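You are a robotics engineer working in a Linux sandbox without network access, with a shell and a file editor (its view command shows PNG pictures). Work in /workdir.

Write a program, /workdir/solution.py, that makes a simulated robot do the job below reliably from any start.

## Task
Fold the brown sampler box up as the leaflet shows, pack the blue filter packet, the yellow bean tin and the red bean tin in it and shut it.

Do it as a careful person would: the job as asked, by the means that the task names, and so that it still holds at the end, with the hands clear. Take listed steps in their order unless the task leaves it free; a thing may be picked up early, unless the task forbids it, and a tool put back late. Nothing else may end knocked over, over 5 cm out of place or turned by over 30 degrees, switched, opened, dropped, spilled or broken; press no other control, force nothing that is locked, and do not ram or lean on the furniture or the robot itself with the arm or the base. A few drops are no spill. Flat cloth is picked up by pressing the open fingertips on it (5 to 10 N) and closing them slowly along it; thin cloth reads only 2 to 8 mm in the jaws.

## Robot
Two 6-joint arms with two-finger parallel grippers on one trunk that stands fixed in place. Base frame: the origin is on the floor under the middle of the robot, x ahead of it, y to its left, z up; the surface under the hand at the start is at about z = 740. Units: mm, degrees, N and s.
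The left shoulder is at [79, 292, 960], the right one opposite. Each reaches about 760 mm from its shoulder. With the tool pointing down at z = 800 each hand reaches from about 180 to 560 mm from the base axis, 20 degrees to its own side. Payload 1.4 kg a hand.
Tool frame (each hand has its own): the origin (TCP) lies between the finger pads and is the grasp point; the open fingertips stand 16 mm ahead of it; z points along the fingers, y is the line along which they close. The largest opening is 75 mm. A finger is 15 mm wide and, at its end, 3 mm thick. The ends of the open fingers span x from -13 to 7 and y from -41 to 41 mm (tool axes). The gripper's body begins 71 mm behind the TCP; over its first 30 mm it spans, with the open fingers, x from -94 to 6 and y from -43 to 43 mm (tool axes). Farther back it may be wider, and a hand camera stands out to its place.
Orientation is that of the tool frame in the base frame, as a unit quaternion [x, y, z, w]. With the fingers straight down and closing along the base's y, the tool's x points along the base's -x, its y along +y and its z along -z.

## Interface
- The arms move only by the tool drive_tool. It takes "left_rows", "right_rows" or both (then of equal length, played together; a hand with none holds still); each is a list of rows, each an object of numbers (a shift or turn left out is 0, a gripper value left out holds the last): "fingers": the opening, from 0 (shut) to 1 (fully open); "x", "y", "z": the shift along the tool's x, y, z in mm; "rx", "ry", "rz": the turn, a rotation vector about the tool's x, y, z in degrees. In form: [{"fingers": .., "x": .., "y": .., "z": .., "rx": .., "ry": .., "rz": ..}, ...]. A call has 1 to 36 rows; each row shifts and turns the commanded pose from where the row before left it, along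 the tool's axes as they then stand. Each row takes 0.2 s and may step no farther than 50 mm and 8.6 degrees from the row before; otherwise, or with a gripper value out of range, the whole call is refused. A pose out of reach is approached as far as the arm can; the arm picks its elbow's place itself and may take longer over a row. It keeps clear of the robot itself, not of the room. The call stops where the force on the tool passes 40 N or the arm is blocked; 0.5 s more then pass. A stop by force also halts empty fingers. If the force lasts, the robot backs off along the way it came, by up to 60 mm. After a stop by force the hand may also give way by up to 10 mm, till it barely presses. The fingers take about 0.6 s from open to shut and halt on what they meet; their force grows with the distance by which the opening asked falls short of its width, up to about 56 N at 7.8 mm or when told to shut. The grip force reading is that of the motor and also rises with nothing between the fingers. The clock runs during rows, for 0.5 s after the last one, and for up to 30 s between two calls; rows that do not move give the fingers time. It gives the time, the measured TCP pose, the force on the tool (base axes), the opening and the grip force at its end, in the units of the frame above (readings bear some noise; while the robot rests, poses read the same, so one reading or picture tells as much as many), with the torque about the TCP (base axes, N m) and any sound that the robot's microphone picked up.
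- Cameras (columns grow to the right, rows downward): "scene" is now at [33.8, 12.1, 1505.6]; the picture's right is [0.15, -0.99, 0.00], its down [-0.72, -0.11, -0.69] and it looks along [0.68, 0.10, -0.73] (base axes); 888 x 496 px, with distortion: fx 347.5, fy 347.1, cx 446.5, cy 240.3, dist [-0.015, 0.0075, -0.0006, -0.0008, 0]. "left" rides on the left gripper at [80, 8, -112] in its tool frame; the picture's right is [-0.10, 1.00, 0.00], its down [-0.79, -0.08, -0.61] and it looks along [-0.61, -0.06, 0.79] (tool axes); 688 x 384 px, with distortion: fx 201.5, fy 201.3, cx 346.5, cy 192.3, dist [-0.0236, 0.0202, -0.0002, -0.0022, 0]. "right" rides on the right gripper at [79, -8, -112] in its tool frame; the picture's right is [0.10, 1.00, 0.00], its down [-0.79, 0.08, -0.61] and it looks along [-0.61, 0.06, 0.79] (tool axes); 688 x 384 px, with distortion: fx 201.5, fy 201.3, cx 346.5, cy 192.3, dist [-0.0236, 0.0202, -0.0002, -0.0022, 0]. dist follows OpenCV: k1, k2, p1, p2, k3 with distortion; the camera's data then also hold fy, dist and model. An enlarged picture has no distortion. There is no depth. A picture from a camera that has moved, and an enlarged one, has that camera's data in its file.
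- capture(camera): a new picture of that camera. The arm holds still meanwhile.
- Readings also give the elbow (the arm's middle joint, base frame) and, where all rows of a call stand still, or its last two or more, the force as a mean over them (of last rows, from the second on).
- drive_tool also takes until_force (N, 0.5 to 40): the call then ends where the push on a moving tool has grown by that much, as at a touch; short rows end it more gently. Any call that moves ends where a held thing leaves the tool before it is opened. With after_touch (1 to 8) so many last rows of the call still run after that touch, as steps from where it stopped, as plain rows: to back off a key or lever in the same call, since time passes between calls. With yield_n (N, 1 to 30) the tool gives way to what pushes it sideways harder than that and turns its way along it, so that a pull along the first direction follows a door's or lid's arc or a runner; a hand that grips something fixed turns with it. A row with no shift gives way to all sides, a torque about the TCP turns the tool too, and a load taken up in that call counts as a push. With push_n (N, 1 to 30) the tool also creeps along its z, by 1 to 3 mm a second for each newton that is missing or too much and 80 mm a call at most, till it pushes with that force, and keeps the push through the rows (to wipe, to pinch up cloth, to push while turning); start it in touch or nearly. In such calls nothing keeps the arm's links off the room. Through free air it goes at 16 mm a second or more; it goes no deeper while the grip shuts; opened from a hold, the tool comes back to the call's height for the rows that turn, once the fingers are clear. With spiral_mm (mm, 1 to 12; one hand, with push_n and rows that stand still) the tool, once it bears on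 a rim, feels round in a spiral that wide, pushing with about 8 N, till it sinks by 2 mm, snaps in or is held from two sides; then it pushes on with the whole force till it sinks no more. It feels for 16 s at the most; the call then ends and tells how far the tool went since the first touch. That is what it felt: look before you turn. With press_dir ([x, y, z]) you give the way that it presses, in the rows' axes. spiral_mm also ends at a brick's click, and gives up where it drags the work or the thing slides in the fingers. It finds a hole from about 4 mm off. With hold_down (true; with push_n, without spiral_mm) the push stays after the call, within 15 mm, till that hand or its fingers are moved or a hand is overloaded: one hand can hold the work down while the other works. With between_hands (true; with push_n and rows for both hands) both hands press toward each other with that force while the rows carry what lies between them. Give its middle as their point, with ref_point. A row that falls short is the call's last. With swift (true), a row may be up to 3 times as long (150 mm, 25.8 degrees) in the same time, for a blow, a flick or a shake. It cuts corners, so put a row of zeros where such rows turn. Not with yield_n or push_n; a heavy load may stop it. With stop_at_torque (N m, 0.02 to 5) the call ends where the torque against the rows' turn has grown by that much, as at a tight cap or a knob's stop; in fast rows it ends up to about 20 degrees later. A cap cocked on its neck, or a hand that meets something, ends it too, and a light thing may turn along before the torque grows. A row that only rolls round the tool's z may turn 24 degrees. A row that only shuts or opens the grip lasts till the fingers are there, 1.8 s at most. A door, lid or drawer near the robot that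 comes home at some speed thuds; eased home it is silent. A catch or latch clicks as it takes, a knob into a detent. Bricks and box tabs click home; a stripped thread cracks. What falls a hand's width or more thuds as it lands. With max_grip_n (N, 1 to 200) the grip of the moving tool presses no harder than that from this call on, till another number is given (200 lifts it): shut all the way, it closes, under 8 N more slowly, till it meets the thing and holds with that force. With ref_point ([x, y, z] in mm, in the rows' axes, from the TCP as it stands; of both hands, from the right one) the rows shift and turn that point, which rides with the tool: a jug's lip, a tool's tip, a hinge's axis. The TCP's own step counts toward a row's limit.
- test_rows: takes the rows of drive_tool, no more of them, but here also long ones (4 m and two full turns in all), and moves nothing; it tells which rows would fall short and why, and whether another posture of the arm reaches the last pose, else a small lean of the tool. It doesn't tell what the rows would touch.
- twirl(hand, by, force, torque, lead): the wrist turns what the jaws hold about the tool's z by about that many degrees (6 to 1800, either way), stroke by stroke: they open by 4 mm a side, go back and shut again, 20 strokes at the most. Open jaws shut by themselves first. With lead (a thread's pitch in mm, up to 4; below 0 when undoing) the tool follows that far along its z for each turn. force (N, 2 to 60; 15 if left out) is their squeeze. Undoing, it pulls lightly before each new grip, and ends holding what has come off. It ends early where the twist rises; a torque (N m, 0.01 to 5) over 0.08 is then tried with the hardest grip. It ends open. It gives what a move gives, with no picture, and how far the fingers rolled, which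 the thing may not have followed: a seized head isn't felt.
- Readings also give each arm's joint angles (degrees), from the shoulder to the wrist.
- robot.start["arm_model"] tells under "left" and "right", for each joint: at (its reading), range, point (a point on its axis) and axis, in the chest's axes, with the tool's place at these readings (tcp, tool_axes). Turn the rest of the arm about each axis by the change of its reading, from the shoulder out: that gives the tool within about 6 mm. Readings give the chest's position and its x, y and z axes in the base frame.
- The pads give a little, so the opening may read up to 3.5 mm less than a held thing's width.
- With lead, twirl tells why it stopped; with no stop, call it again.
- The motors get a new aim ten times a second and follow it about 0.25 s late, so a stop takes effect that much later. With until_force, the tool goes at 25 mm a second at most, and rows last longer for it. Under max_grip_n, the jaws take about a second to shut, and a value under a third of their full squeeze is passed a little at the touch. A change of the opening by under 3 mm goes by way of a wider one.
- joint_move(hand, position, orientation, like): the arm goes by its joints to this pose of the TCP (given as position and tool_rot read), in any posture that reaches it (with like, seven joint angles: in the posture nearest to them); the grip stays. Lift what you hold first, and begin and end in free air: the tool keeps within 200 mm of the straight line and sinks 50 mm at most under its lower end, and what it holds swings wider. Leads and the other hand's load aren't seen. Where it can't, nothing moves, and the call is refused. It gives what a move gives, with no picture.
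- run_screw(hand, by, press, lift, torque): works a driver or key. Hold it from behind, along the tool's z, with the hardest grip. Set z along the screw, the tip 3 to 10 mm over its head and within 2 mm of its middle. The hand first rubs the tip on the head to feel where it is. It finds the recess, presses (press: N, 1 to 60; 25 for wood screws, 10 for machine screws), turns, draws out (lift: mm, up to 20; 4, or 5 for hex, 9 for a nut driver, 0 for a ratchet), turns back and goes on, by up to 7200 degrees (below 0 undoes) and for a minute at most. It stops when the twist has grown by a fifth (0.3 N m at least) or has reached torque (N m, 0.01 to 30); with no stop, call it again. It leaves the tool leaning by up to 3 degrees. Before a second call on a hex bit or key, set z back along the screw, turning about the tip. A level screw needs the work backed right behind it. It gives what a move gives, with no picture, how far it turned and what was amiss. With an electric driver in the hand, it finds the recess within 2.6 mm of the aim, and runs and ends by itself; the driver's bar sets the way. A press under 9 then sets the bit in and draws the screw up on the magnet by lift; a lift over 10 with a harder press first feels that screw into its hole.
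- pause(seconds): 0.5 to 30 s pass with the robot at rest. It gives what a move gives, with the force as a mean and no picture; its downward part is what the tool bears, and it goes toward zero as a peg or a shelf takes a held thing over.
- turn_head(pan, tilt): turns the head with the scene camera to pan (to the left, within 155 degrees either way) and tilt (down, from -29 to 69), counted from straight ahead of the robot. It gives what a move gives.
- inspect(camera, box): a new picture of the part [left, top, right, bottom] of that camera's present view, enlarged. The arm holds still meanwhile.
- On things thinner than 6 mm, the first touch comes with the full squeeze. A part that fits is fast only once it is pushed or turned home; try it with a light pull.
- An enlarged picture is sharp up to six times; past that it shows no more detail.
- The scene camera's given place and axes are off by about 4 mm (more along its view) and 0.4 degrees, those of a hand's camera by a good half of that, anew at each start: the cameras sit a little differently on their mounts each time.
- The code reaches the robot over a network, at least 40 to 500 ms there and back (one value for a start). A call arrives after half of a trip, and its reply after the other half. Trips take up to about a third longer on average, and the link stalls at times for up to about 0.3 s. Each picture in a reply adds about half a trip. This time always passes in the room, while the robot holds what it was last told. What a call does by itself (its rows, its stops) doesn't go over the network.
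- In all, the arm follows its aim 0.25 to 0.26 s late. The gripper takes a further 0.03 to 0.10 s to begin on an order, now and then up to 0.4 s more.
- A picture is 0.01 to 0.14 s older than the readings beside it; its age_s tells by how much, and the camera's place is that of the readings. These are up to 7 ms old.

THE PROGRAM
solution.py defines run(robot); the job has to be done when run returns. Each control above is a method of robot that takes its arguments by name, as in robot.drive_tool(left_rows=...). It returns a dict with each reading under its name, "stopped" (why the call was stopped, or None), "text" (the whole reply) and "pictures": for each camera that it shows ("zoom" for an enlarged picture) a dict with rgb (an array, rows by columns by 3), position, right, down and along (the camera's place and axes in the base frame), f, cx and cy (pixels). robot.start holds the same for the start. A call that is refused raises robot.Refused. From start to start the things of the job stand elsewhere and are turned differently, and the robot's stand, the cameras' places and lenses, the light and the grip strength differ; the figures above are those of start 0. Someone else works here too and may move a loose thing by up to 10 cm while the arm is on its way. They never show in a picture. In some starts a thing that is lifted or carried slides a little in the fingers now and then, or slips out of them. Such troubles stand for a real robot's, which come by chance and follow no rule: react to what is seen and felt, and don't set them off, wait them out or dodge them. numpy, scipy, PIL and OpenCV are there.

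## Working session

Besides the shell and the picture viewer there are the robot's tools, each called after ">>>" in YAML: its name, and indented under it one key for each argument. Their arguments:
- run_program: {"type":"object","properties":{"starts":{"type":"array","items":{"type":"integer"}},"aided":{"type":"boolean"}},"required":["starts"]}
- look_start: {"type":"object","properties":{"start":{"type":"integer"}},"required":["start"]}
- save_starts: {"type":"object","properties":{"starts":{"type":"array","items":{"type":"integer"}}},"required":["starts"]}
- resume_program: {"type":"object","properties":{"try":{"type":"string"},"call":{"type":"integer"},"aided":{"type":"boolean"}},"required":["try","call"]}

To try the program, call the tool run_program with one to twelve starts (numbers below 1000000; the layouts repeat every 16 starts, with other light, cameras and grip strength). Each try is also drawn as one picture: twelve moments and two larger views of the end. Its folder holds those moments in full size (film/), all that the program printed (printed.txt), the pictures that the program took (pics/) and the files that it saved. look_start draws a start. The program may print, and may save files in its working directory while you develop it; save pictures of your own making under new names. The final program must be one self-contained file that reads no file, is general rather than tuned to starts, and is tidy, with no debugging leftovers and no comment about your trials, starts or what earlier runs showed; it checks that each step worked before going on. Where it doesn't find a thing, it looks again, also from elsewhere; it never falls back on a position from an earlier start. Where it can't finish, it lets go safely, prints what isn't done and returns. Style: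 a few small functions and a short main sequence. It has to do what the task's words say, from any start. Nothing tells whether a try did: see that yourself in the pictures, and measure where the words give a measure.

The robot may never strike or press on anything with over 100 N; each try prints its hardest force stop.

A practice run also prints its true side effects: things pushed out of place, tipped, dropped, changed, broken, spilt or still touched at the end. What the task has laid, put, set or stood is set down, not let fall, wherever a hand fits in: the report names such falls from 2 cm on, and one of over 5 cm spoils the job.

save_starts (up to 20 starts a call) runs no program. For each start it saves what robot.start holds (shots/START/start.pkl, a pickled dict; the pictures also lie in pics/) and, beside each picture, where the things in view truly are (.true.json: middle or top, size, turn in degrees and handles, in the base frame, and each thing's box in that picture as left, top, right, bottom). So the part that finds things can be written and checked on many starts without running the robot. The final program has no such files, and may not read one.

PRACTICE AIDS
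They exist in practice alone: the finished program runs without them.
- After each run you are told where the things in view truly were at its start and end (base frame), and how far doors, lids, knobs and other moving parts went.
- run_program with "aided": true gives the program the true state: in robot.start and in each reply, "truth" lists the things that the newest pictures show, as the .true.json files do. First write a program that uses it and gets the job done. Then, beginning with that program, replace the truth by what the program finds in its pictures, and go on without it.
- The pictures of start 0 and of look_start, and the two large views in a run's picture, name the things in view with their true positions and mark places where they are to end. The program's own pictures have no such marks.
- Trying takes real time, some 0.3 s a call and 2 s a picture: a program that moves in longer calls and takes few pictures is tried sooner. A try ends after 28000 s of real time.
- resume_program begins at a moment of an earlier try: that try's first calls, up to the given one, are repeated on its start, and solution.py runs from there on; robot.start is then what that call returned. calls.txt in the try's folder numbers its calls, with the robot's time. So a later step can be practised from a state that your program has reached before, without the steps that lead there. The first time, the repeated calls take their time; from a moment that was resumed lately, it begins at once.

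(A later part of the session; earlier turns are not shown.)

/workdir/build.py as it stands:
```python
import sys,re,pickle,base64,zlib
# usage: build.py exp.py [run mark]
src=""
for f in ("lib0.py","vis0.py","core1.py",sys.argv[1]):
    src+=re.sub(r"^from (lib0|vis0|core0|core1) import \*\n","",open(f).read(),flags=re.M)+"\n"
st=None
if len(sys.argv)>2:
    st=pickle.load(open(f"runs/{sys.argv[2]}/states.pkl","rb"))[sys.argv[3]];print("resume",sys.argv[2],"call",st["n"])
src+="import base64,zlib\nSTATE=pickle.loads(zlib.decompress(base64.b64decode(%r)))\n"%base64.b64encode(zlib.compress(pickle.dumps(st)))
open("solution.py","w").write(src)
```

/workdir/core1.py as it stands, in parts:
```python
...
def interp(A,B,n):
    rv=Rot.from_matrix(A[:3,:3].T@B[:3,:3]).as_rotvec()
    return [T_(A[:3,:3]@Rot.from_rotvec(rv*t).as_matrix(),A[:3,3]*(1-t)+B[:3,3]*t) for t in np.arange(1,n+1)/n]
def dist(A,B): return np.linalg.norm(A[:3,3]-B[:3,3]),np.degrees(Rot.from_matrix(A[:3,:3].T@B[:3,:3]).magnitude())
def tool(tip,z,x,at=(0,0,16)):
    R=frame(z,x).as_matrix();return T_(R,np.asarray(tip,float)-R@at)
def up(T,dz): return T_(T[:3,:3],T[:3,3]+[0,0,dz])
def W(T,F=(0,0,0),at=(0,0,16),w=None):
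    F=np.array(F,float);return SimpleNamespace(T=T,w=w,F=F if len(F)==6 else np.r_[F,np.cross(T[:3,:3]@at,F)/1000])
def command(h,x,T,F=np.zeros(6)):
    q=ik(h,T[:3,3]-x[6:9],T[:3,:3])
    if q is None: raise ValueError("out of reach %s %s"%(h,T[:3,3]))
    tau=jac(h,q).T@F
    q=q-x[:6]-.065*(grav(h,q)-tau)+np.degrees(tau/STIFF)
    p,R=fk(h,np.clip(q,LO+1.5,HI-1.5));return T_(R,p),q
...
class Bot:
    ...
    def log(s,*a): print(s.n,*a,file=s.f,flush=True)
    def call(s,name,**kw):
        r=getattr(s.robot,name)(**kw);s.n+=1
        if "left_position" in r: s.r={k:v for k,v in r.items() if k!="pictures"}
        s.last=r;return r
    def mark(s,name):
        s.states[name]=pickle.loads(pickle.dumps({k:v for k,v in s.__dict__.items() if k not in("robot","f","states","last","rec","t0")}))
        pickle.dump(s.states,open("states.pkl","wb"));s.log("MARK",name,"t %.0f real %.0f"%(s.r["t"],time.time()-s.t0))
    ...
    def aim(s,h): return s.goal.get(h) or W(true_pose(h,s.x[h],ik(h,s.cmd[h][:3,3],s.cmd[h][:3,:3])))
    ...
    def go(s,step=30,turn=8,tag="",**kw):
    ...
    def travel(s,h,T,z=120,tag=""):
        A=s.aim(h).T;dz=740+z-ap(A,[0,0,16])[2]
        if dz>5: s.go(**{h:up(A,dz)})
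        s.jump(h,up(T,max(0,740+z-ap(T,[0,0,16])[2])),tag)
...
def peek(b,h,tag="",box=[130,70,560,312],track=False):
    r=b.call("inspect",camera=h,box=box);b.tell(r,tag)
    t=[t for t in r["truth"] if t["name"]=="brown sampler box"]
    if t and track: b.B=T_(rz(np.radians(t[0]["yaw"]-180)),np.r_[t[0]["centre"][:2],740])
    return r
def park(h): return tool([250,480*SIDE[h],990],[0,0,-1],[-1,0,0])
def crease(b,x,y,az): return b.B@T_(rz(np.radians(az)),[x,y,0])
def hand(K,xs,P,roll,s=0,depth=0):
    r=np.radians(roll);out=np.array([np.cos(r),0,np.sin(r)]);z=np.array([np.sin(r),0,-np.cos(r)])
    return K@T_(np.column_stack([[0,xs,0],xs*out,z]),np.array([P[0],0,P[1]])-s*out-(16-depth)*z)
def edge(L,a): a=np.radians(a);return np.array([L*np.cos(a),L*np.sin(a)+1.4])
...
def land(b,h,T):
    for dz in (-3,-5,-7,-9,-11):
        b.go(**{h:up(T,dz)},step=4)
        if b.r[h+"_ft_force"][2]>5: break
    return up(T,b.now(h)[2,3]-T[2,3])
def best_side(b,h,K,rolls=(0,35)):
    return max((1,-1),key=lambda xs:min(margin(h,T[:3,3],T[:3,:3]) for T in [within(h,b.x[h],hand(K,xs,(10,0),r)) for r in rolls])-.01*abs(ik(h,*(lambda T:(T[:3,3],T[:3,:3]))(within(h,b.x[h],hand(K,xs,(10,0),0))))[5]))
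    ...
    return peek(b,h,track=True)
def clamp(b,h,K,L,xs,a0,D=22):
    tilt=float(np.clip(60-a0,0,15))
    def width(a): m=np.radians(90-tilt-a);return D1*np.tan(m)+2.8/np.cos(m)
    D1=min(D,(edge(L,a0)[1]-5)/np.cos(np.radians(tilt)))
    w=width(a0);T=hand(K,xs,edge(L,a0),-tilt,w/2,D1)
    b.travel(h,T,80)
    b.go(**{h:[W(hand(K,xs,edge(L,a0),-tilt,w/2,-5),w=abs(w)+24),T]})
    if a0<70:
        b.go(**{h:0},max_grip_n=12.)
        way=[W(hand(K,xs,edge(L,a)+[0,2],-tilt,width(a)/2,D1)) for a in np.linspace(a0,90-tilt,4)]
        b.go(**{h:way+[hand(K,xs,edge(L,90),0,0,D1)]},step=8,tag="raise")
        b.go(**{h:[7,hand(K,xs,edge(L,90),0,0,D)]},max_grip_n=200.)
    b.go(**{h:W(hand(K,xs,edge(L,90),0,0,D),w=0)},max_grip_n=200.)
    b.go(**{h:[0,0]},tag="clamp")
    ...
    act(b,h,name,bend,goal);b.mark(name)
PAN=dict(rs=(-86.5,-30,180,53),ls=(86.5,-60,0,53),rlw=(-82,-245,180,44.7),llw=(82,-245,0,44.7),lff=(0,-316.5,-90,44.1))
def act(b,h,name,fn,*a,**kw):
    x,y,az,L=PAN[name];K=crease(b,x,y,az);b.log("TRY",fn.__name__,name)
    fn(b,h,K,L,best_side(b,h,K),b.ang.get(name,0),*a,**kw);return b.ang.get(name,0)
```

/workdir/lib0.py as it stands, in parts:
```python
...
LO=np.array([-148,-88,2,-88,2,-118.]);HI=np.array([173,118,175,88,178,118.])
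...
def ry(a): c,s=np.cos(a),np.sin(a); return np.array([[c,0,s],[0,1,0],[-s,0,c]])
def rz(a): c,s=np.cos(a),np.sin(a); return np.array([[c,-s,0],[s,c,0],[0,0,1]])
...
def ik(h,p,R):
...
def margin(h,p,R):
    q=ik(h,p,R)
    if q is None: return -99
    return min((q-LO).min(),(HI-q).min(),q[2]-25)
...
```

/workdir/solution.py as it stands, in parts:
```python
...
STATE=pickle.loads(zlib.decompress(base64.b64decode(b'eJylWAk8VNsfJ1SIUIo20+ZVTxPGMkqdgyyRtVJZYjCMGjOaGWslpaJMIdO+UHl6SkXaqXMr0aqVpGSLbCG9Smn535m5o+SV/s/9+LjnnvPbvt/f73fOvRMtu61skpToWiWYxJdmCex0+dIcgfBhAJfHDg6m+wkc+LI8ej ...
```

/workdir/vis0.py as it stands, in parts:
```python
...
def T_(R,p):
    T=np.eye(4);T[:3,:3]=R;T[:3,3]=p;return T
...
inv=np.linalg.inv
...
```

```bash
cd /workdir; python3 - <<'EOF'
import json
for s in [0,1,2,3,4,5,6,8,9,10,11,12,13,14,15]:
    T={}
    for c in ['scene','left','right']:
        for t in json.load(open(f'shots/{s}/pics/000_{c}.true.json'))['things']: T[t['name']]=t
    f=lambda n:(tuple(int(v) for v in T[n]['centre'][:2])+(int(T[n]['yaw']),)) if n in T else None
    print(s,f('brown sampler box'),'leaf',f('leaflet'),T.get('leaflet',{}).get('size'),'Y',f('yellow bean tin'),'R',f('red bean tin'),'B',f('blue filter packet'),[n for n in T if not n.startswith(('brown','leaf','yellow b','red b','blue f'))])
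EOF
cat tmp/top.py
```

```text
0 (498, -94, 160) leaf None None Y (403, 151, 87) R (701, 77, -99) B (612, 196, -138) []
1 (494, -131, 155) leaf None None Y (377, 123, -130) R (712, 174, -141) B (517, 203, -158) []
2 (390, -216, -175) leaf None None Y (298, 60, 102) R (442, 153, -61) B (563, 48, -23) []
3 (377, -251, 153) leaf (674, -310, -94) [420.0, 193.0, 265.0] Y (403, 25, 164) R (424, 192, -166) B (502, 27, 120) []
4 (453, -129, -171) leaf None None Y (498, 206, 37) R (607, 127, -106) B (604, 277, 0) []
5 (375, -151, 173) leaf None None Y (361, 109, 153) R (603, 160, -102) B (500, 128, -45) []
6 (429, -128, 177) leaf None None Y (262, 92, 103) R (657, 79, -140) B (647, -15, -3) []
8 (452, -92, 142) leaf None None Y (563, 219, -133) R (432, 173, 125) B (680, 117, 70) []
9 (370, -31, 152) leaf None None Y (529, 209, -116) R (225, 161, 45) B (227, 332, -118) []
10 (314, -264, 156) leaf None None Y (235, 114, 67) R (478, -42, 164) B (545, 106, -144) []
11 (508, 17, 168) leaf None None Y (483, 330, -110) R (691, 287, -110) B (741, 184, 130) []
12 (425, -200, -176) leaf None None Y (374, 129, 44) R (466, 146, 13) B (542, 58, -2) []
13 (422, -241, 164) leaf None None Y (463, 128, -31) R (625, 106, 63) B (451, 220, 8) []
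14 (427, -142, -171) leaf None None Y (466, 166, -119) R (603, 188, -15) B (635, 81, 16) []
15 (455, -279, 162) leaf None None Y (455, 151, -142) R (444, 31, 98) B (589, 167, -114) []
import sys;sys.path.insert(0,'/workdir')
from vis0 import *
import glob
ims=[]
for s in [0,1,2,3,4,5,6,8,9,10,11,12,13,14,15]:
    st=pickle.load(open(f'shots/{s}/start.pkl','rb'));pic=st['pictures']['scene']
    tr=json.load(open(f'shots/{s}/pics/000_scene.true.json'))
    tr=tr if isinstance(tr,list) else tr['things']
    k=3
    X,Y=np.meshgrid(np.arange(900,0,-k),np.arange(600,-800,-k),indexing='ij')
    uv=project(pic,ap(inv(cam_T(pic)),np.stack([X,Y,X*0+740],-1))).astype('f4')
    im=cv2.remap(pic['rgb'][...,::-1],uv[...,0],uv[...,1],cv2.INTER_LINEAR)
    im=np.clip((im/255.)**.7*255,0,255).astype('u1').copy()
    px=lambda P:np.stack([(600-P[...,1])/k,(900-P[...,0])/k],-1).round().astype(int)
    B=true_box(tr)
    cv2.polylines(im,[px(ap(B,np.c_[OUT,OUT[:,0]*0]))],True,(255,255,0),1)
    for t in tr:
        if 'box' not in t['name']: cv2.circle(im,tuple(px(np.array(t['centre']))),9,(255,0,255),1)
    for y in (300,-300): cv2.circle(im,tuple(px(np.array([60,y]))),530//k,(0,255,0),1)
    for x in (200,400): cv2.line(im,(0,(900-x)//k),(500,(900-x)//k),(255,255,255),1)
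    cv2.line(im,(600//k,0),(600//k,300),(255,255,255),1)
    cv2.putText(im,str(s),(5,20),0,.7,(0,255,0),2);ims.append(im)
ims.append(ims[0]*0)
cv2.imwrite('tmp/a.png',np.vstack([np.hstack(ims[i:i+4]) for i in range(0,16,4)]))
```

```bash
cd /workdir; python3 tmp/top.py
```

```text
(no output)
```

View /workdir/tmp/a.png

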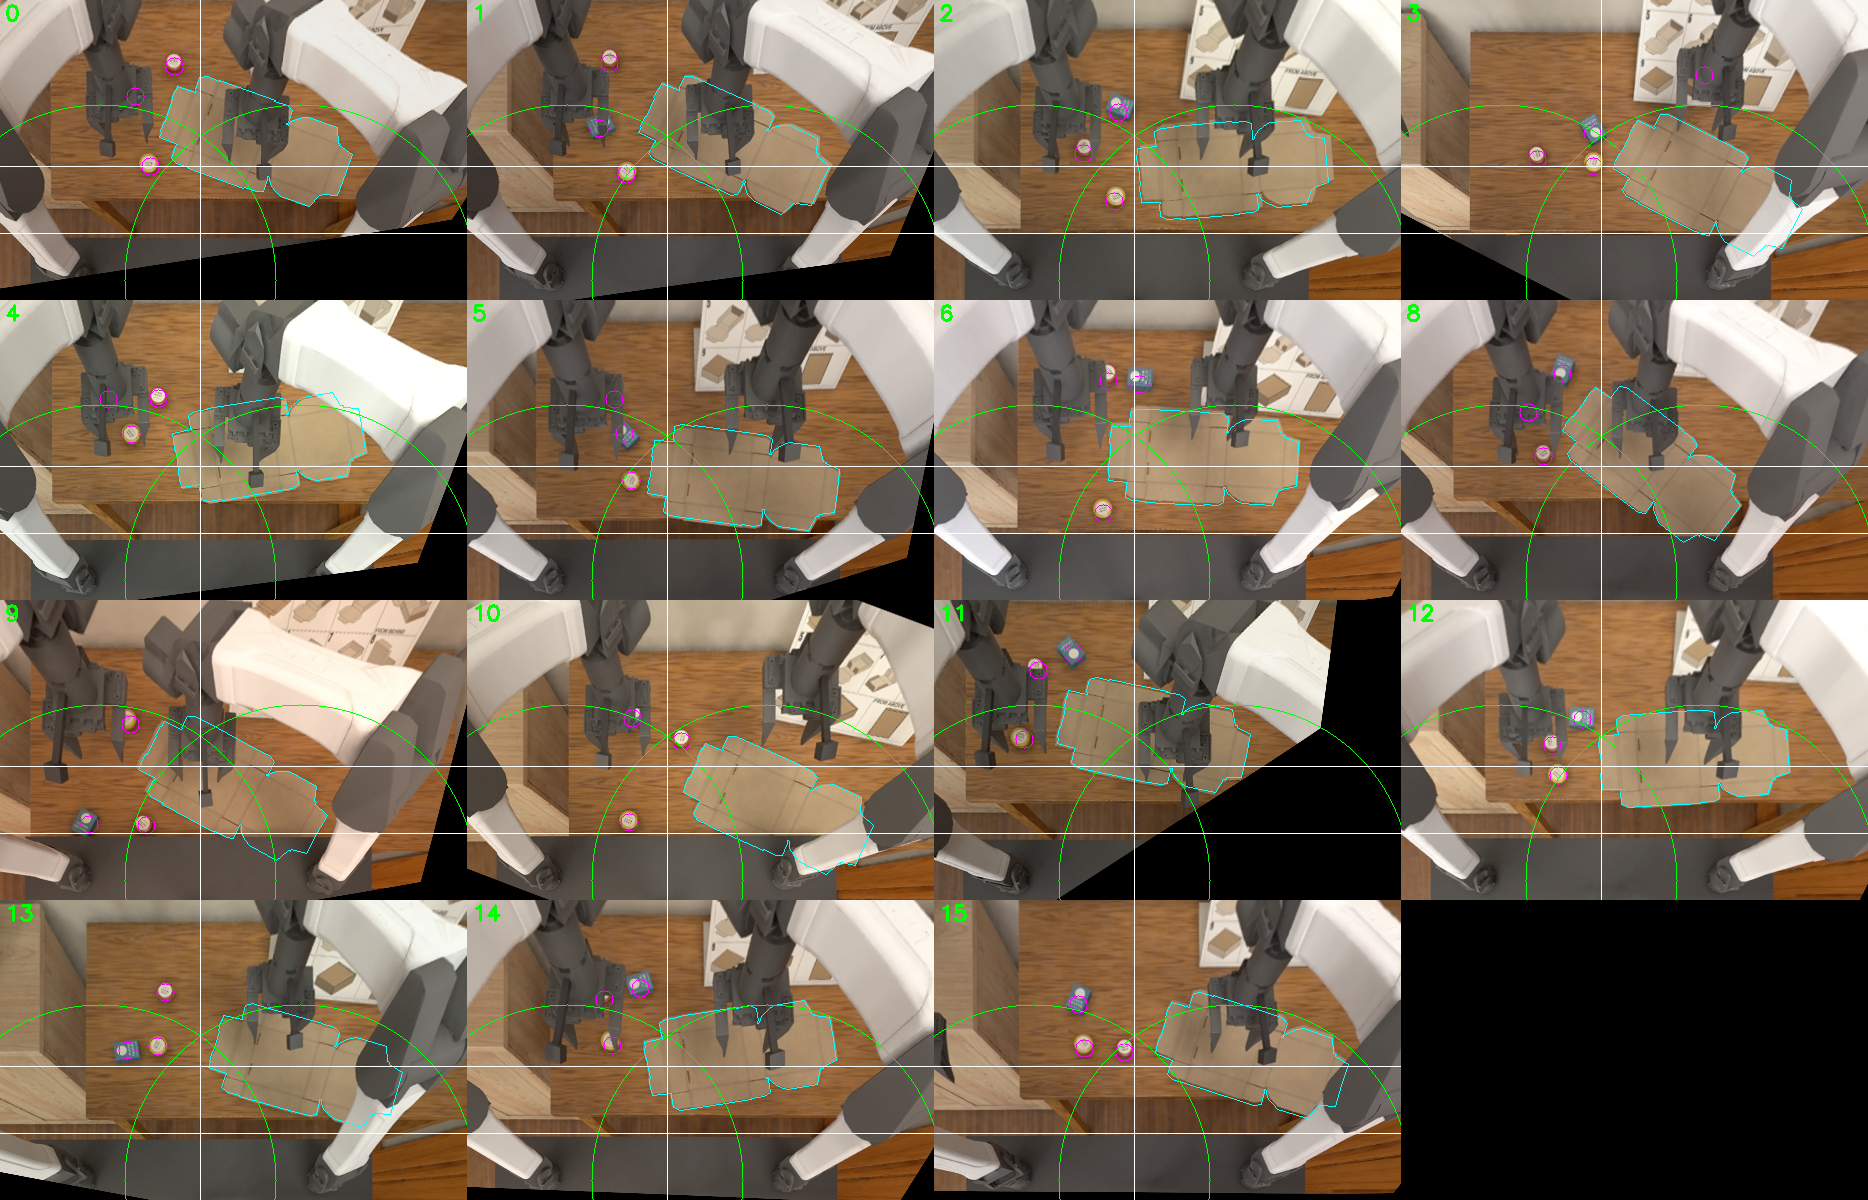

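```bash
cd /workdir; python3 - <<'EOF'
s=open('core1.py').read()
s=s.replace('''def hand(K,xs,P,roll,s=0,depth=0):
    r=np.radians(roll);out=np.array([np.cos(r),0,np.sin(r)]);z=np.array([np.sin(r),0,-np.cos(r)])
    return K@T_(np.column_stack([[0,xs,0],xs*out,z]),np.array([P[0],0,P[1]])-s*out-(16-depth)*z)''','''def hand(K,xs,P,roll,s=0,depth=0,lean=0):
    r=np.radians(roll);out=np.array([np.cos(r),0,np.sin(r)]);z=np.array([np.sin(r),0,-np.cos(r)])
    R=np.column_stack([[0,xs,0],xs*out,z])@ry(np.radians(lean))
    return K@T_(R,np.array([P[0],0,P[1]])-s*out+depth*z-R@[0,0,16])
def room(b,h,T):
    try: q=command(h,b.x[h],T)[1]
    except ValueError: return -99
    return min((q-LO).min(),(HI-q).min(),q[2]-25)''')
i=s.index("def clamp(");j=s.index("PAN=dict")
s=s[:i]+'''def clamp(b,h,K,L,xs,a0,D=22,lean=0):
    tilt=float(np.clip(60-a0,0,15))
    def width(a): m=np.radians(90-tilt-a);return D1*np.tan(m)+2.8/np.cos(m)
    D1=min(D,(edge(L,a0)[1]-5)/np.cos(np.radians(tilt)))
    w=width(a0);T=hand(K,xs,edge(L,a0),-tilt,w/2,D1,lean*(a0>=70))
    b.travel(h,T,80)
    b.go(**{h:[W(hand(K,xs,edge(L,a0),-tilt,w/2,-5,lean*(a0>=70)),w=abs(w)+24),T]},max_grip_n=200.)
    if a0<70:
        b.go(**{h:0},max_grip_n=12.)
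        way=[W(hand(K,xs,edge(L,a)+[0,2],-tilt,width(a)/2,D1)) for a in np.linspace(a0,90-tilt,4)]
        b.go(**{h:way+[hand(K,xs,edge(L,90),0,0,D1)]},step=8,tag="raise")
        b.go(**{h:[9,9,hand(K,xs,edge(L,90),0,0,D,lean)]},max_grip_n=200.)
    b.go(**{h:hand(K,xs,edge(L,90),0,0,D,lean)})
    b.go(**{h:0},tag="clamp")
def bend(b,h,K,L,xs,a0,goal=147,D=22,M=.17,dwell=18):
    opts=[(min(min(room(b,h,hand(K,x,edge(L,a),a-90,0,D,l)) for a in (90,120,goal)),8)-.1*abs(l),x,l) for x in (1,-1) for l in range(-35,16,5)]
    m,xs,lean=max(opts);b.log("choice",m,xs,lean)
    clamp(b,h,K,L,xs,a0,D,lean)
    way=[W(hand(K,xs,edge(L,a),a-90,0,D,lean),np.r_[0,0,-1.5,-M*K[:3,1]]) for a in np.linspace(90,goal,9)[1:]]
    b.go(**{h:way},tag="over");peek(b,h)
    b.call("pause",seconds=dwell)
    b.go(**{h:[hand(K,xs,edge(L,a),a-90,0,D,lean) for a in np.linspace(goal,88,6)[1:]]})
    b.go(**{h:[20,20,up(b.aim(h).T,50)]});return peek(b,h,track=True)
def carry(b,h,K,L,xs,a0,goal):
    clamp(b,h,K,L,xs,a0)
    T=goal@inv(b.B)@b.aim(h).T
    b.go(**{h:[up(b.aim(h).T,1),up(T,1),T]},step=15,turn=4,tag="carry");b.B=goal
    b.go(**{h:[20,20,up(T,50)]});return peek(b,h,track=True)
def loosen(b,h,name,to=21):
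    for i in range(5):
        a=b.ang.get(name,0)+(b.ang.get("wt",0) if name=="iw" else 0)
        if a>to: break
        act(b,h,name,pinch,grip=12,press=22,roll=30 if a<3 else 38)
def fold(b,h,name,goal=147):
    loosen(b,h,name);act(b,h,name,bend,goal);b.mark(name)
def ear(b,h,sx,sy,goal=135,dwell=12):
    def pose(e,s):
        e=np.radians(e);d=np.array([-sx*np.sin(e),sy*np.cos(e),0])
        return b.B@tool(np.array([sx*86.5,sy*88.2,32])+d*(32+5*s),[0,0,-1],s*d)
    es=np.linspace(0,goal,19)
    def score(s):
        q=[ik(h,pose(e,s)[:3,3],pose(e,s)[:3,:3]) for e in es]
        return min(room(b,h,pose(e,s)) for e in es) if all(v is not None for v in q) and np.abs(np.diff([v[5] for v in q])).max()<30 else -99
    s=max((1,-1),key=score);b.log("EAR",h,sx,sy,s,score(s))
    b.travel(h,pose(0,s),90)
    b.go(**{h:[W(up(pose(0,s),35),w=26),pose(0,s)]},max_grip_n=200.)
    b.go(**{h:0},tag="clamp")
    b.go(**{h:[pose(e,s) for e in es[1:]]},tag="turn");peek(b,h)
    b.call("pause",seconds=dwell)
    b.go(**{h:[pose(e,s) for e in np.linspace(goal,82,6)[1:]]})
    b.go(**{h:[16,16,up(b.aim(h).T,50)]});return peek(b,h,track=True)
def hold(b,h,P,az,tilt=35,press=20):
    a,t=np.radians([az,tilt]);z=np.array([np.cos(a)*np.sin(t),np.sin(a)*np.sin(t),-np.cos(t)]);c=np.array([-np.sin(a),np.cos(a),0])
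    T=max((b.B@tool([*P,4.],z,s*c) for s in (1,-1)),key=lambda T:room(b,h,T))
    b.travel(h,T,110);b.go(**{h:[W(up(T,50),w=0),up(T,7)]},max_grip_n=200.)
    T=land(b,h,T);b.go(**{h:W(T,(0,0,-press))},tag="hold")
def unhold(b,h): T=b.aim(h).T;b.go(**{h:[T,up(T,100)]})
def front(b,h="left"):
    K=crease(b,0,91.5,90)
    xs=max((1,-1),key=lambda x:min(room(b,h,hand(K,x,P,-t)) for P,t in (((125,5),55),((4,30),55),((4,30),0))))
    def pose(u,z,t,w,cmd=True): return W(hand(K,xs,(u,z),-t,w/2),w=w if cmd else None)
    b.travel(h,pose(125,7,55,0).T,90)
    b.go(**{h:[pose(125,40,55,0),pose(125,7,55,0)]},max_grip_n=200.,tag="start")
    b.go(**{h:[pose(95,7,55,0),pose(70,24,55,0),pose(48,32,55,0)]},step=8,tag="under");peek(b,h)
    b.go(**{h:[pose(48-4*i,32,55,6.25*i) for i in range(1,9)]},step=8,tag="open");peek(b,h)
    b.go(**{h:[pose(2,32,55,50)]},step=5,tag="up");peek(b,h)
    b.go(**{h:[pose(2,32,t,50,False) for t in (45,35,25)]},tag="half");peek(b,h)
    b.go(**{h:[pose(2,z,t,w) for z,t,w in ((31,17,46),(29,8,42),(27,0,38))]},tag="down");peek(b,h)
    b.go(**{h:[pose(2,26,0,w) for w in np.linspace(38,14,7)[1:]]},tag="near");peek(b,h)
    b.go(**{h:W(pose(1.4,26,0,9.8).T,w=0)},max_grip_n=25.);b.go(**{h:[0,0,0]},tag="click");peek(b,h)
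    b.go(**{h:[30,30,up(b.aim(h).T,70)]},max_grip_n=200.);peek(b,h,track=True)
'''+s[j:]
s=s.replace('lff=(0,-316.5,-90,44.1))','lff=(0,-316.5,-90,44.1),iw=(0,148,90,53.4))')
s=s.replace("best_side(b,h,K),b.ang.get(name,0),*a","best_side(b,h,K),b.ang.get(name,0)+(b.ang.get('wt',0) if name=='iw' else 0),*a")
open('core1.py','w').write(s)
EOF
cat > e11.py <<'EOF'
def run(robot):
    b=Bot(robot,STATE);h="right";b.go(right=75)
    loosen(b,h,"rs")
    act(b,h,"rs",carry,T_(rz(0),[385,-110,740]))
    fold(b,h,"rs")
    fold(b,h,"ls")
    b.travel(h,park(h))
    loosen(b,"left","iw",14);b.mark("iw")
    ear(b,"left",1,1);b.travel("left",park("left"))
    ear(b,"right",-1,1);b.mark("ears")
EOF
python3 build.py e11.py 006_start6 cal
```

```text
resume 006_start6 call 48
```

>>> resume_program:
  try: "006_start6"
  call: 48
  aided: true

```text
start 6: the program ran to its end; ended at 407 s after 155 calls; force stops 0; side effects: none; picture: runs/027_start6/film.png
truly, at the start (base frame, mm): brown sampler box middle [429.0, -128.0, 741.0], turned 177.0 degrees; blue filter packet middle [647.0, -15.0, 749.0], turned -3.0 degrees; brown sampler box inside top [429.0, -130.0, 743.0], turned 177.0 degrees; yellow bean tin middle [262.0, 92.0, 750.0], turned 103.0 degrees; red bean tin middle [657.0, 79.0, 750.0], turned -140.0 degrees; brown sampler box right side middle [316.0, -122.0, 741.0], turned to 0.0 degrees (shut 90.0, open 0.0); brown sampler box right back ear middle [310.0, -239.0, 741.0], turned to 0.0 degrees (shut 90.0, open 0.0); brown sampler box back wall middle [423.0, -246.0, 741.0], turned to -0.0 degrees (shut 90.0, open 0.0); brown sampler box right front ear middle [323.0, -5.0, 741.0], turned to -0.0 degrees (shut 90.0, open 0.0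); brown sampler box front wall middle [436.0, -10.0, 741.0], turned to -0.0 degrees (shut 90.0, open 0.0); brown sampler box left side middle [542.0, -135.0, 741.0], turned to 0.0 degrees (shut 90.0, open 0.0); brown sampler box left back ear middle [535.0, -252.0, 741.0], turned to 0.0 degrees (shut 90.0, open 0.0); brown sampler box right lid wing middle [313.0, -357.0, 741.0], turned to 0.0 degrees (shut 90.0, open 0.0); brown sampler box inner wall middle [439.0, 49.0, 741.0], turned to -0.0 degrees (shut 90.0, open 0.0); brown sampler box wall top middle [438.0, 20.0, 741.0], turned to -0.0 degrees (shut 90.0, open 0.0); brown sampler box lid middle [416.0, -359.0, 741.0], turned to 0.0 degrees (shut 90.0, open 0.0)
truly, at the end (base frame, mm): brown sampler box middle [382.0, -22.0, 742.0], turned 131.0 degrees; blue filter packet middle [647.0, -15.0, 749.0], turned -3.0 degrees; brown sampler box inside top [381.0, -23.0, 743.0], turned 131.0 degrees; yellow bean tin middle [262.0, 92.0, 750.0], turned 103.0 degrees; red bean tin middle [657.0, 79.0, 750.0], turned -140.0 degrees; brown sampler box right front ear middle [400.0, 136.0, 759.0], turned to 0.6 degrees (shut 90.0, open 0.0); brown sampler box front wall middle [471.0, 56.0, 742.0], turned to 0.5 degrees (shut 90.0, open 0.0); brown sampler box wall top middle [494.0, 76.0, 742.0], turned to 6.6 degrees (shut 90.0, open 0.0); brown sampler box left front ear middle [493.0, -4.0, 770.0], turned to 76.5 degrees (shut 90.0, open 0.0); brown sampler box inner wall middle [515.0, 94.0, 751.0], turned to 10.1 degrees (shut 90.0, open 0.0); brown sampler box right side middle [312.0, 59.0, 759.0], turned to 39.8 degrees (shut 90.0, open 0.0); brown sampler box left side middle [441.0, -88.0, 768.0],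 turned to 85.2 degrees (shut 90.0, open 0.0); brown sampler box right back ear middle [223.0, -19.0, 758.0], turned to 0.0 degrees (shut 90.0, open 0.0); brown sampler box back wall middle [293.0, -100.0, 742.0], turned to 0.0 degrees (shut 90.0, open 0.0); brown sampler box left back ear middle [356.0, -170.0, 768.0], turned to -11.1 degrees (shut 90.0, open 0.0); brown sampler box lid middle [208.0, -174.0, 742.0], turned to 0.0 degrees (shut 90.0, open 0.0)
truly, parts that move: brown sampler box right side turns from 90 (shut) to 0 (open) degrees: 0 at the start, 0 to 87.1 on the way, 39.8 at the end; brown sampler box right back ear turns from 90 (shut) to 0 (open) degrees: 0 at the start, 0 to 0.1 on the way, 0 at the end; brown sampler box back wall turns from 90 (shut) to 0 (open) degrees: -0 at the start, -8.3 to 0.4 on the way, 0 at the end; brown sampler box right front ear turns from 90 (shut) to 0 (open) degrees: -0 at the start, -0 to 0.7 on the way, 0.6 at the end; brown sampler box front wall turns from 90 (shut) to 0 (open) degrees: -0 at the start, -0.2 to 6.4 on the way, 0.5 at the end; brown sampler box left side turns from 90 (shut) to 0 (open) degrees: 0 at the start, 0 to 146.4 on the way, 85.2 at the end; brown sampler box left back ear turns from 90 (shut) to 0 (open) degrees: 0 at the start, -24.6 to 0.5 on the way, -11.1 at the end; brown sampler box right lid wing turns from 90 (shut) to 0 (open) degrees: 0 at the start, 0 to 0.3 on the way, 0.3 at the end
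```

```bash
cd /workdir; cut -c1-170 $(ls -d runs/* | tail -1)/log.txt | grep -v -e press -e squeeze
```

```text
49 TRY pinch rs
56 roll v 64.2 r tip [-96.1 -26.2  13.2] e [ 6.6  3.8 -5.5] 2.2 F [ 4  2 19] w 44.7 g 0.0 
59    SEE  rs=9.3 | [-5.3  1.1  1. ] 0 0
59 TRY pinch rs
66 roll v 60.7 r tip [-98.4 -28.6  19.7] e [ 0.2  1.4 -1.6] 0.6 F [-3  0 19] w 56.7 g 4.3 
69    SEE  rs=25.7 | [ 3.  -0.8  1. ] 0 0
69 TRY carry rs
73 raise r tip [-83.2 -29.9  35.8] e [3.3 0.1 1.5] 0.8 F [-3 -2  2] w 7.0 g 12.2 
76 clamp r tip [-78.2 -29.3  35. ] e [8.3 0.7 2.6] 2.0 F [-1 -1  5] w 2.9 g 16.9 
77 carry r tip [-115.9  -17.4   35.5] e [11.8  1.3  3.1] 3.1 F [ 1 -2  5] w 2.7 g 16.3 
79    SEE  ls=1.0 rs=47.5 | [28.  0.  2.] -1 0
79 TRY bend rs
79 choice -14.066505615345946 -1 15
80 LIMIT right -2.5
81 LIMIT right -1.8
82 LIMIT right -1.8
83 raise r tip [-82.5 -28.9  33.4] e [4.  1.1 1. ] 1.1 F [-2 -2  0] w 2.8 g 12.4 
86 clamp r tip [-84.5 -28.1  35.4] e [2.  1.9 3. ] 0.9 F [-2 -4  9] w 6.5 g 45.9 
87 over! r tip [-68.7 -29.3  27.5] e [0. 0. 0.] 0.0 F [ 4  0 -2] w 0.1 g 40.1 stopped in row 8 (right hand): the held thing left the tool;
88    SEE  ls=0.9 rs=48.5 | [33.   1.6  1. ] -1 0
92    SEE  ls=0.9 rs=39.4 | [23.   2.4  1. ] -1 0
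92 MARK rs t 175 real 120
92 TRY pinch ls
100 roll v 67.3 r tip [101.1 -59.4  16.3] e [-2.1  0.6 -2.5] 0.7 F [-2  1 22] w 57.1 g 0.1 
103    SEE  ls=16.5 rs=39.5 | [-2.  -0.1  1. ] 0 0
103 TRY pinch ls
112 roll v 60.8 r tip [ 94.3 -59.8  16.7] e [-1.6  0.2 -4.1] 0.7 F [ 0  1 17] w 50.6 g 2.2 
115    SEE  llw=0.7 ls=32.7 rs=39.6 | [-12.   -0.4   1. ] 0 0
115 TRY bend ls
115 choice 8.0 1 0
119 raise r tip [ 84.5 -59.2  33.6] e [-2.   0.8  1.2] 1.1 F [4 1 2] w 5.3 g 12.2 
122 clamp r tip [ 78.9 -59.1  34.6] e [-7.6  0.9  2.2] 2.1 F [-1  1  5] w 2.9 g 21.8 
123 over r tip [ 64.7 -57.4  26.3] e [4.2 2.6 8. ] 1.6 F [0 0 5] w 3.4 g 51.9 
124    SEE  lbe=-9.6 lfe=-9.5 ls=142.1 rs=39.7 | [6.9 4.2 2. ] -1 0
128    SEE  lbe=-11.2 lfe=-11.0 ls=87.4 rs=39.8 | [7.8 6.3 2. ] -1 0
128 MARK ls t 260 real 238
130 TRY pinch iw
140 roll v 65.1 l tip [  1.  166.3  16.7] e [1.  0.7 0.8] 6.6 F [ 3 -2 23] w 61.0 g 8.3 
143    SEE  iw=-0.7 lbe=-11.2 lfe=-11.0 ls=87.3 rs=39.8 wt=3.7 | [-0.3  5.   2. ] 0 0
143 TRY pinch iw
153 roll v 62.7 l tip [  0.7 169.6  17. ] e [ 0.7  7.1 -2. ] 11.6 F [-1  5 19] w 53.1 g 7.3 
156    SEE  iw=3.7 lbe=-11.2 lfe=-11.0 ls=87.3 rs=39.8 wt=5.2 | [0. 0. 2.] 0 0
156 TRY pinch iw
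166 roll v 60.7 l tip [  1.2 167.   18.3] e [ 1.2  3.9 -0. ] 12.1 F [ 2  0 21] w 54.8 g 6.2 
169    SEE  iw=6.5 lbe=-11.2 lfe=-11.0 ls=87.2 rs=39.8 wt=5.4 | [-0.1  1.   2. ] 0 0
169 TRY pinch iw
179 roll v 61.0 l tip [  1.2 168.5  17.3] e [ 1.2  7.1 -0.8] 11.4 F [-1  4 19] w 52.4 g 6.5 
182    SEE  iw=10.1 lbe=-11.1 lfe=-11.0 ls=87.2 rs=39.8 wt=6.3 | [-1.  -0.1  2. ] 0 0
182 MARK iw t 348 real 349
182 EAR left 1 1 1 -99
186 clamp l tip [ 86.5 124.5  32.6] e [-0.  -0.7  0.6] 8.1 F [-3  3 -1] w 2.1 g 52.7 
187 turn l tip [55.7 67.3 34.8] e [-4.6  5.3  2.8] 7.2 F [0 1 5] w 2.1 g 51.5 
188    SEE  bw=-8.3 fw=6.4 iw=10.1 lbe=-11.1 lfe=127.8 ls=92.5 rfe=0.7 rs=39.8 wt=6.6 | [ 4.3 -4.8 13. ] 5 6
192    SEE  iw=10.1 lbe=-11.1 lfe=76.5 ls=85.2 rs=39.8 wt=6.6 | [-50.8  71.4   2. ] -46 0
194 EAR right -1 1 1 -53.56474227336341
195 LIMIT right -53.6
196 LIMIT right -53.6
197 clamp r tip [-52.6 106.5  32.7] e [ 33.9 -18.7   0.7] 55.2 F [-1  0  1] w 0.1 g 40.4 
197 LIMIT right -46.0
198 turn r tip [-60.9  63.7  31.9] e [-0.5  1.6 -0.1] 0.5 F [-2  7 -2] w 0.1 g 40.1 
199    SEE  iw=10.1 lbe=-11.1 lfe=76.5 ls=85.2 rs=39.8 wt=6.6 | [-0.  0.  2.] 0 0
203    SEE  iw=10.1 lbe=-11.1 lfe=76.5 ls=85.2 rs=39.8 wt=6.6 | [-0.  0.  2.] 0 0
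203 MARK ears t 407 real 417
```

```bash
cd /workdir; cat > tmp/reach2.py <<'EOF'
import sys;sys.path.insert(0,'.')
from core1 import *
def amax(h,K,L,xs,lean):
    best=0
    for a in range(75,160,3):
        T=hand(K,xs,edge(L,a),a-90,0,22,lean)
        if margin(h,T[:3,3],T[:3,:3])<5: break
        best=a
    return best
for name,az in (("near",180),):
  for h in ("right","left"):
    for psi in (0,-15,-30,15):
        ys=range(-450,76,75) if h=="right" else range(-150,76,75)
        print(name,h,"psi",psi,"rows x, cols y",list(ys))
        for x in (220,255,285,315):
            print(x,*["%3d/%+d/%+3d"%max(((amax(h,T_(rz(np.radians(az+psi)),[x,y,740]),50,xs,l),xs,l) for xs in (1,-1) for l in (-35,-20,0,15)),key=lambda t:t[0]-abs(t[2])*.01) for y in ys])
EOF
python3 tmp/reach2.py
```

```text
near right psi 0 rows x, cols y [-450, -375, -300, -225, -150, -75, 0, 75]
220 147/-1/-20 147/-1/ +0 147/+1/+15 147/+1/ +0 147/+1/-20 156/+1/-35 156/+1/-35 159/+1/-35
255 147/+1/+15 144/+1/+15 141/+1/ +0 144/-1/+15 147/-1/+15 150/+1/-35 150/+1/-35 150/+1/-35
285 141/+1/+15 138/+1/+15 135/+1/ +0 138/-1/+15 141/-1/+15 144/+1/-35 144/+1/-35 144/+1/-35
315 138/-1/-35 135/+1/+15 132/+1/ +0 135/-1/+15 138/+1/-35 138/+1/-35 141/+1/-35 138/+1/-35
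near right psi -15 rows x, cols y [-450, -375, -300, -225, -150, -75, 0, 75]
220 147/+1/+15 147/+1/+15 147/+1/ +0 147/+1/ +0 156/+1/-20 159/+1/-35 159/+1/-20 159/+1/-20
255 138/+1/+15 141/+1/+15 144/-1/ +0 147/+1/-20 150/+1/-20 159/+1/-35 159/+1/-35 159/+1/-35
285 135/+1/+15 135/+1/ +0 141/-1/+15 147/+1/-35 150/+1/-35 156/+1/-35 159/+1/-35 159/+1/-35
315 129/+1/+15 129/+1/ +0 135/-1/+15 141/-1/+15 147/+1/-35 153/+1/-35 156/+1/-35 159/+1/-35
near right psi -30 rows x, cols y [-450, -375, -300, -225, -150, -75, 0, 75]
220 141/+1/+15 147/-1/+15 150/+1/ +0 153/+1/ +0 159/+1/-20 159/+1/-20 159/+1/-20 159/+1/-20
255 135/+1/+15 141/-1/+15 144/+1/ +0 153/+1/-20 159/+1/-20 159/+1/-20 159/+1/-20 159/+1/-20
285 129/+1/ +0 138/-1/+15 144/-1/+15 150/+1/-20 159/+1/-35 159/+1/-20 159/+1/-20 159/+1/-20
315 126/+1/ +0 132/-1/ +0 141/-1/+15 150/+1/-35 159/+1/-35 159/+1/-35 159/+1/-20 159/+1/-20
near right psi 15 rows x, cols y [-450, -375, -300, -225, -150, -75, 0, 75]
220 156/-1/-20 147/-1/ +0 147/-1/ +0 147/-1/+15 147/-1/+15 144/+1/-35 144/+1/-35 141/+1/-35
255 150/-1/-20 147/-1/-20 144/+1/ +0 141/-1/+15 138/-1/+15 138/-1/+15 138/+1/-35 135/+1/-35
285 150/-1/-35 147/-1/-35 141/+1/+15 135/+1/ +0 135/-1/+15 135/+1/-35 132/+1/-35 129/+1/-35
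315 147/-1/-35 141/+1/+15 135/+1/+15 129/+1/ +0 129/-1/+15 129/+1/-35 126/+1/-35 123/+1/-35
near left psi 0 rows x, cols y [-150, -75, 0, 75]
220 153/-1/-35 159/-1/-35 156/-1/-35 156/-1/-35
255 144/-1/-35 150/-1/-35 150/-1/-35 150/-1/-35
285 135/-1/-35 144/-1/-35 144/-1/-35 144/-1/-35
315 126/-1/-35 138/-1/-35 141/-1/-35 138/-1/-35
near left psi -15 rows x, cols y [-150, -75, 0, 75]
220 132/-1/-35 141/-1/-35 144/-1/-35 144/-1/-35
255 123/-1/-35 135/-1/-35 138/-1/-35 138/+1/+15
285 117/-1/-35 129/-1/-35 132/-1/-35 135/-1/-35
315 111/-1/-35 123/-1/-35 126/-1/-35 129/-1/-35
near left psi -30 rows x, cols y [-150, -75, 0, 75]
220 117/-1/-35 126/-1/-35 132/-1/-35 135/+1/+15
255 111/-1/-35 123/-1/-35 126/+1/+15 129/+1/+15
285 108/-1/-35 117/-1/-35 123/-1/-35 126/+1/+15
315 102/+1/+15 114/-1/-35 117/+1/+15 123/+1/+15
near left psi 15 rows x, cols y [-150, -75, 0, 75]
220 159/-1/-35 159/-1/-20 159/-1/-20 159/-1/-35
255 159/-1/-35 159/-1/-35 159/-1/-35 159/-1/-35
285 159/-1/-35 159/-1/-35 159/-1/-35 156/-1/-35
315 153/-1/-35 159/-1/-35 156/-1/-35 153/-1/-35
```

```bash
cd /workdir; python3 - <<'EOF'
s=open('core1.py').read()
i=s.index("def clamp(");j=s.index("def loosen")
s=s[:i]+'''def clamp(b,h,K,L,xs,a0,D=24,lean=0):
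    tilt=float(np.clip(70-a0,-20,15))
    def width(a): m=np.radians(90-tilt-a);return D*np.tan(m)+2.8/np.cos(m)
    def pose(a,depth=None): return hand(K,xs,edge(L,a),-tilt,width(a)/2,depth or D,lean)
    D=min(D,(edge(L,a0)[1]-4)/np.cos(np.radians(tilt)))
    b.travel(h,pose(a0),80)
    b.go(**{h:[W(pose(a0,-8),w=abs(width(a0))+24),pose(a0)]},max_grip_n=200.)
    b.go(**{h:0},max_grip_n=25.,tag="grip")
    b.go(**{h:[up(pose(a),2) for a in np.linspace(a0,90-tilt,4)[1:]]+[hand(K,xs,edge(L,90)+[0,3],0,0,D,lean)]},step=8,tag="raise")
    b.go(**{h:0},max_grip_n=200.,tag="clamp")
    return D
def slide(b,h,goal):
    T=b.aim(h).T;way=[B@inv(b.B)@T for B in interp(b.B,goal,int(max(dist(b.B,goal)[0]/15,dist(b.B,goal)[1]/3))+1)]
    b.go(**{h:way},step=40,tag="slide");b.B=goal
def bend(b,h,K,L,xs,a0,goal=147,where=None,back=None,M=.17,dwell=18):
    k=inv(b.B)@K;where=b.B if where is None else where;K1=where@k
    def score(x,l): return min([room(b,h,hand(K1,x,edge(L,a),a-90,0,22,l)) for a in (90,120,goal)]+[room(b,h,hand(K,x,edge(L,a),-t,0,22,l)) for a,t in ((a0,15),(90,0))]+[8])-.1*abs(l)
    m,xs,lean=max((score(x,l),x,l) for x in (1,-1) for l in range(-35,16,5));b.log("choice",m,xs,lean)
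    D=clamp(b,h,K,L,xs,a0,24,lean)
    if where is not b.B: slide(b,h,where)
    way=[W(hand(K1,xs,edge(L,a),a-90,0,D,lean),np.r_[0,0,-1.5,-M*K1[:3,1]]) for a in np.linspace(90,goal,9)[1:]]
    b.go(**{h:way},tag="over");peek(b,h)
    b.call("pause",seconds=dwell)
    b.go(**{h:[hand(K1,xs,edge(L,a)+[0,2*(a<95)],a-90,0,D,lean) for a in np.linspace(goal,88,6)[1:]]})
    if back is not None: slide(b,h,back)
    b.go(**{h:[20,20,up(b.aim(h).T,50)]});return peek(b,h,track=True)
def placed(P,at,psi): R=rz(np.radians(psi));return T_(R,np.r_[at,740]-R@[*P,0])
'''+s[j:]
i=s.index("def fold(");j=s.index("def hold")
s=s[:i]+'''def fold(b,h,name,goal=147,**kw):
    loosen(b,h,name);act(b,h,name,bend,goal,**kw);b.mark(name)
def ear(b,h,sx,sy,goal=128,dwell=10,tilt=33):
    t=np.radians(tilt)
    def pose(e,z,rho=42):
        e=np.radians(e);d=np.array([-sx*np.sin(e),sy*np.cos(e),0])
        return b.B@tool(np.array([sx*86.5,sy*88.2,z])+d*rho,[0,-sy*np.sin(t),-np.cos(t)],[sx,0,0],(3,0,16))
    way=[pose(e,z) for e,z in ((-55,38),(-10,38),(25,32),(60,22),(90,15),(110,15),(goal,15))]
    b.log("EAR",h,sx,sy,min(room(b,h,T) for T in way))
    b.travel(h,way[0],100)
    b.go(**{h:[W(up(way[0],30),w=0),way[0]]})
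    b.go(**{h:way[1:]},step=12,tag="turn");peek(b,h)
    b.call("pause",seconds=dwell)
    b.go(**{h:[way[-2],way[-3],pose(60,22),pose(55,80)]},step=15);return peek(b,h,track=True)
'''+s[j:]
s=s.replace('iw=(0,148,90,53.4))','iw=(0,148,90,53.4))\nHOME=T_(rz(0),[385,-115,740])')
open('core1.py','w').write(s)
EOF
cat > e11.py <<'EOF'
def run(robot):
    b=Bot(robot,STATE);h="right";b.go(right=75)
    fold(b,h,"rs",where=placed((-86.5,-30),(290,-130),-15),back=HOME)
    fold(b,h,"ls")
    loosen(b,"right","iw",14);b.mark("iw")
    hold(b,"right",(0,-30),90)
    ear(b,"left",1,1)
    ear(b,"left",-1,1);b.mark("ears")
    front(b);b.mark("front")
EOF
python3 build.py e11.py 006_start6 cal
```

```text
resume 006_start6 call 48
```

>>> resume_program:
  try: "006_start6"
  call: 48
  aided: true

```text
start 6: the program ran to its end; ended at 348 s after 132 calls; force stops 3, the hardest at 49 N; side effects: sampler is still touched; picture: runs/028_start6/film.png
truly, at the start (base frame, mm): brown sampler box middle [429.0, -128.0, 741.0], turned 177.0 degrees; blue filter packet middle [647.0, -15.0, 749.0], turned -3.0 degrees; brown sampler box inside top [429.0, -130.0, 743.0], turned 177.0 degrees; yellow bean tin middle [262.0, 92.0, 750.0], turned 103.0 degrees; red bean tin middle [657.0, 79.0, 750.0], turned -140.0 degrees; brown sampler box right side middle [316.0, -122.0, 741.0], turned to 0.0 degrees (shut 90.0, open 0.0); brown sampler box right back ear middle [310.0, -239.0, 741.0], turned to 0.0 degrees (shut 90.0, open 0.0); brown sampler box back wall middle [423.0, -246.0, 741.0], turned to -0.0 degrees (shut 90.0, open 0.0); brown sampler box right front ear middle [323.0, -5.0, 741.0], turned to -0.0 degrees (shut 90.0, open 0.0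); brown sampler box front wall middle [436.0, -10.0, 741.0], turned to -0.0 degrees (shut 90.0, open 0.0); brown sampler box left side middle [542.0, -135.0, 741.0], turned to 0.0 degrees (shut 90.0, open 0.0); brown sampler box left back ear middle [535.0, -252.0, 741.0], turned to 0.0 degrees (shut 90.0, open 0.0); brown sampler box right lid wing middle [313.0, -357.0, 741.0], turned to 0.0 degrees (shut 90.0, open 0.0); brown sampler box inner wall middle [439.0, 49.0, 741.0], turned to -0.0 degrees (shut 90.0, open 0.0); brown sampler box wall top middle [438.0, 20.0, 741.0], turned to -0.0 degrees (shut 90.0, open 0.0); brown sampler box lid middle [416.0, -359.0, 741.0], turned to 0.0 degrees (shut 90.0, open 0.0)
truly, at the end (base frame, mm): brown sampler box middle [410.0, -229.0, 741.0], turned 172.0 degrees; blue filter packet middle [647.0, -15.0, 749.0], turned -3.0 degrees; brown sampler box inside top [410.0, -230.0, 743.0], turned 172.0 degrees; yellow bean tin middle [262.0, 92.0, 750.0], turned 103.0 degrees; red bean tin middle [657.0, 79.0, 750.0], turned -140.0 degrees; brown sampler box front wall middle [426.0, -112.0, 742.0], turned to 0.7 degrees (shut 90.0, open 0.0); brown sampler box right front ear middle [339.0, -101.0, 768.0], turned to 1.6 degrees (shut 90.0, open 0.0); brown sampler box wall top middle [430.0, -82.0, 743.0], turned to 14.4 degrees (shut 90.0, open 0.0); brown sampler box right side middle [322.0, -217.0, 768.0], turned to 85.7 degrees (shut 90.0, open 0.0); brown sampler box inner wall middle [433.0, -55.0, 753.0], turned to 5.0 degrees (shut 90.0, open 0.0); brown sampler box left front ear middle [523.0, -126.0, 766.0], turned to -11.6 degrees (shut 90.0, open 0.0); brown sampler box left side middle [502.0, -241.0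, 767.0], turned to 76.3 degrees (shut 90.0, open 0.0); brown sampler box back wall middle [394.0, -346.0, 741.0], turned to -0.0 degrees (shut 90.0, open 0.0); brown sampler box right back ear middle [302.0, -332.0, 768.0], turned to -9.5 degrees (shut 90.0, open 0.0); brown sampler box left back ear middle [492.0, -358.0, 766.0], turned to -11.1 degrees (shut 90.0, open 0.0); brown sampler box lid middle [379.0, -458.0, 741.0], turned to 0.0 degrees (shut 90.0, open 0.0)
truly, parts that move: brown sampler box right side turns from 90 (shut) to 0 (open) degrees: 0 at the start, 0 to 145.5 on the way, 85.7 at the end; brown sampler box right back ear turns from 90 (shut) to 0 (open) degrees: 0 at the start, -22 to 0.1 on the way, -9.5 at the end; brown sampler box back wall turns from 90 (shut) to 0 (open) degrees: -0 at the start, -1.4 to 0.9 on the way, -0 at the end; brown sampler box right front ear turns from 90 (shut) to 0 (open) degrees: -0 at the start, -21.7 to 7.8 on the way, 1.6 at the end; brown sampler box front wall turns from 90 (shut) to 0 (open) degrees: -0 at the start, -3.9 to 1.4 on the way, 0.7 at the end; brown sampler box left side turns from 90 (shut) to 0 (open) degrees: 0 at the start, 0 to 146.6 on the way, 76.3 at the end; brown sampler box left back ear turns from 90 (shut) to 0 (open) degrees: 0 at the start, -25 to 0.1 on the way, -11.1 at the end; brown sampler box right lid wing turns from 90 (shut) to 0 (open) degrees: 0 at the start, 0 to 0 on the way, 0 at the end
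```

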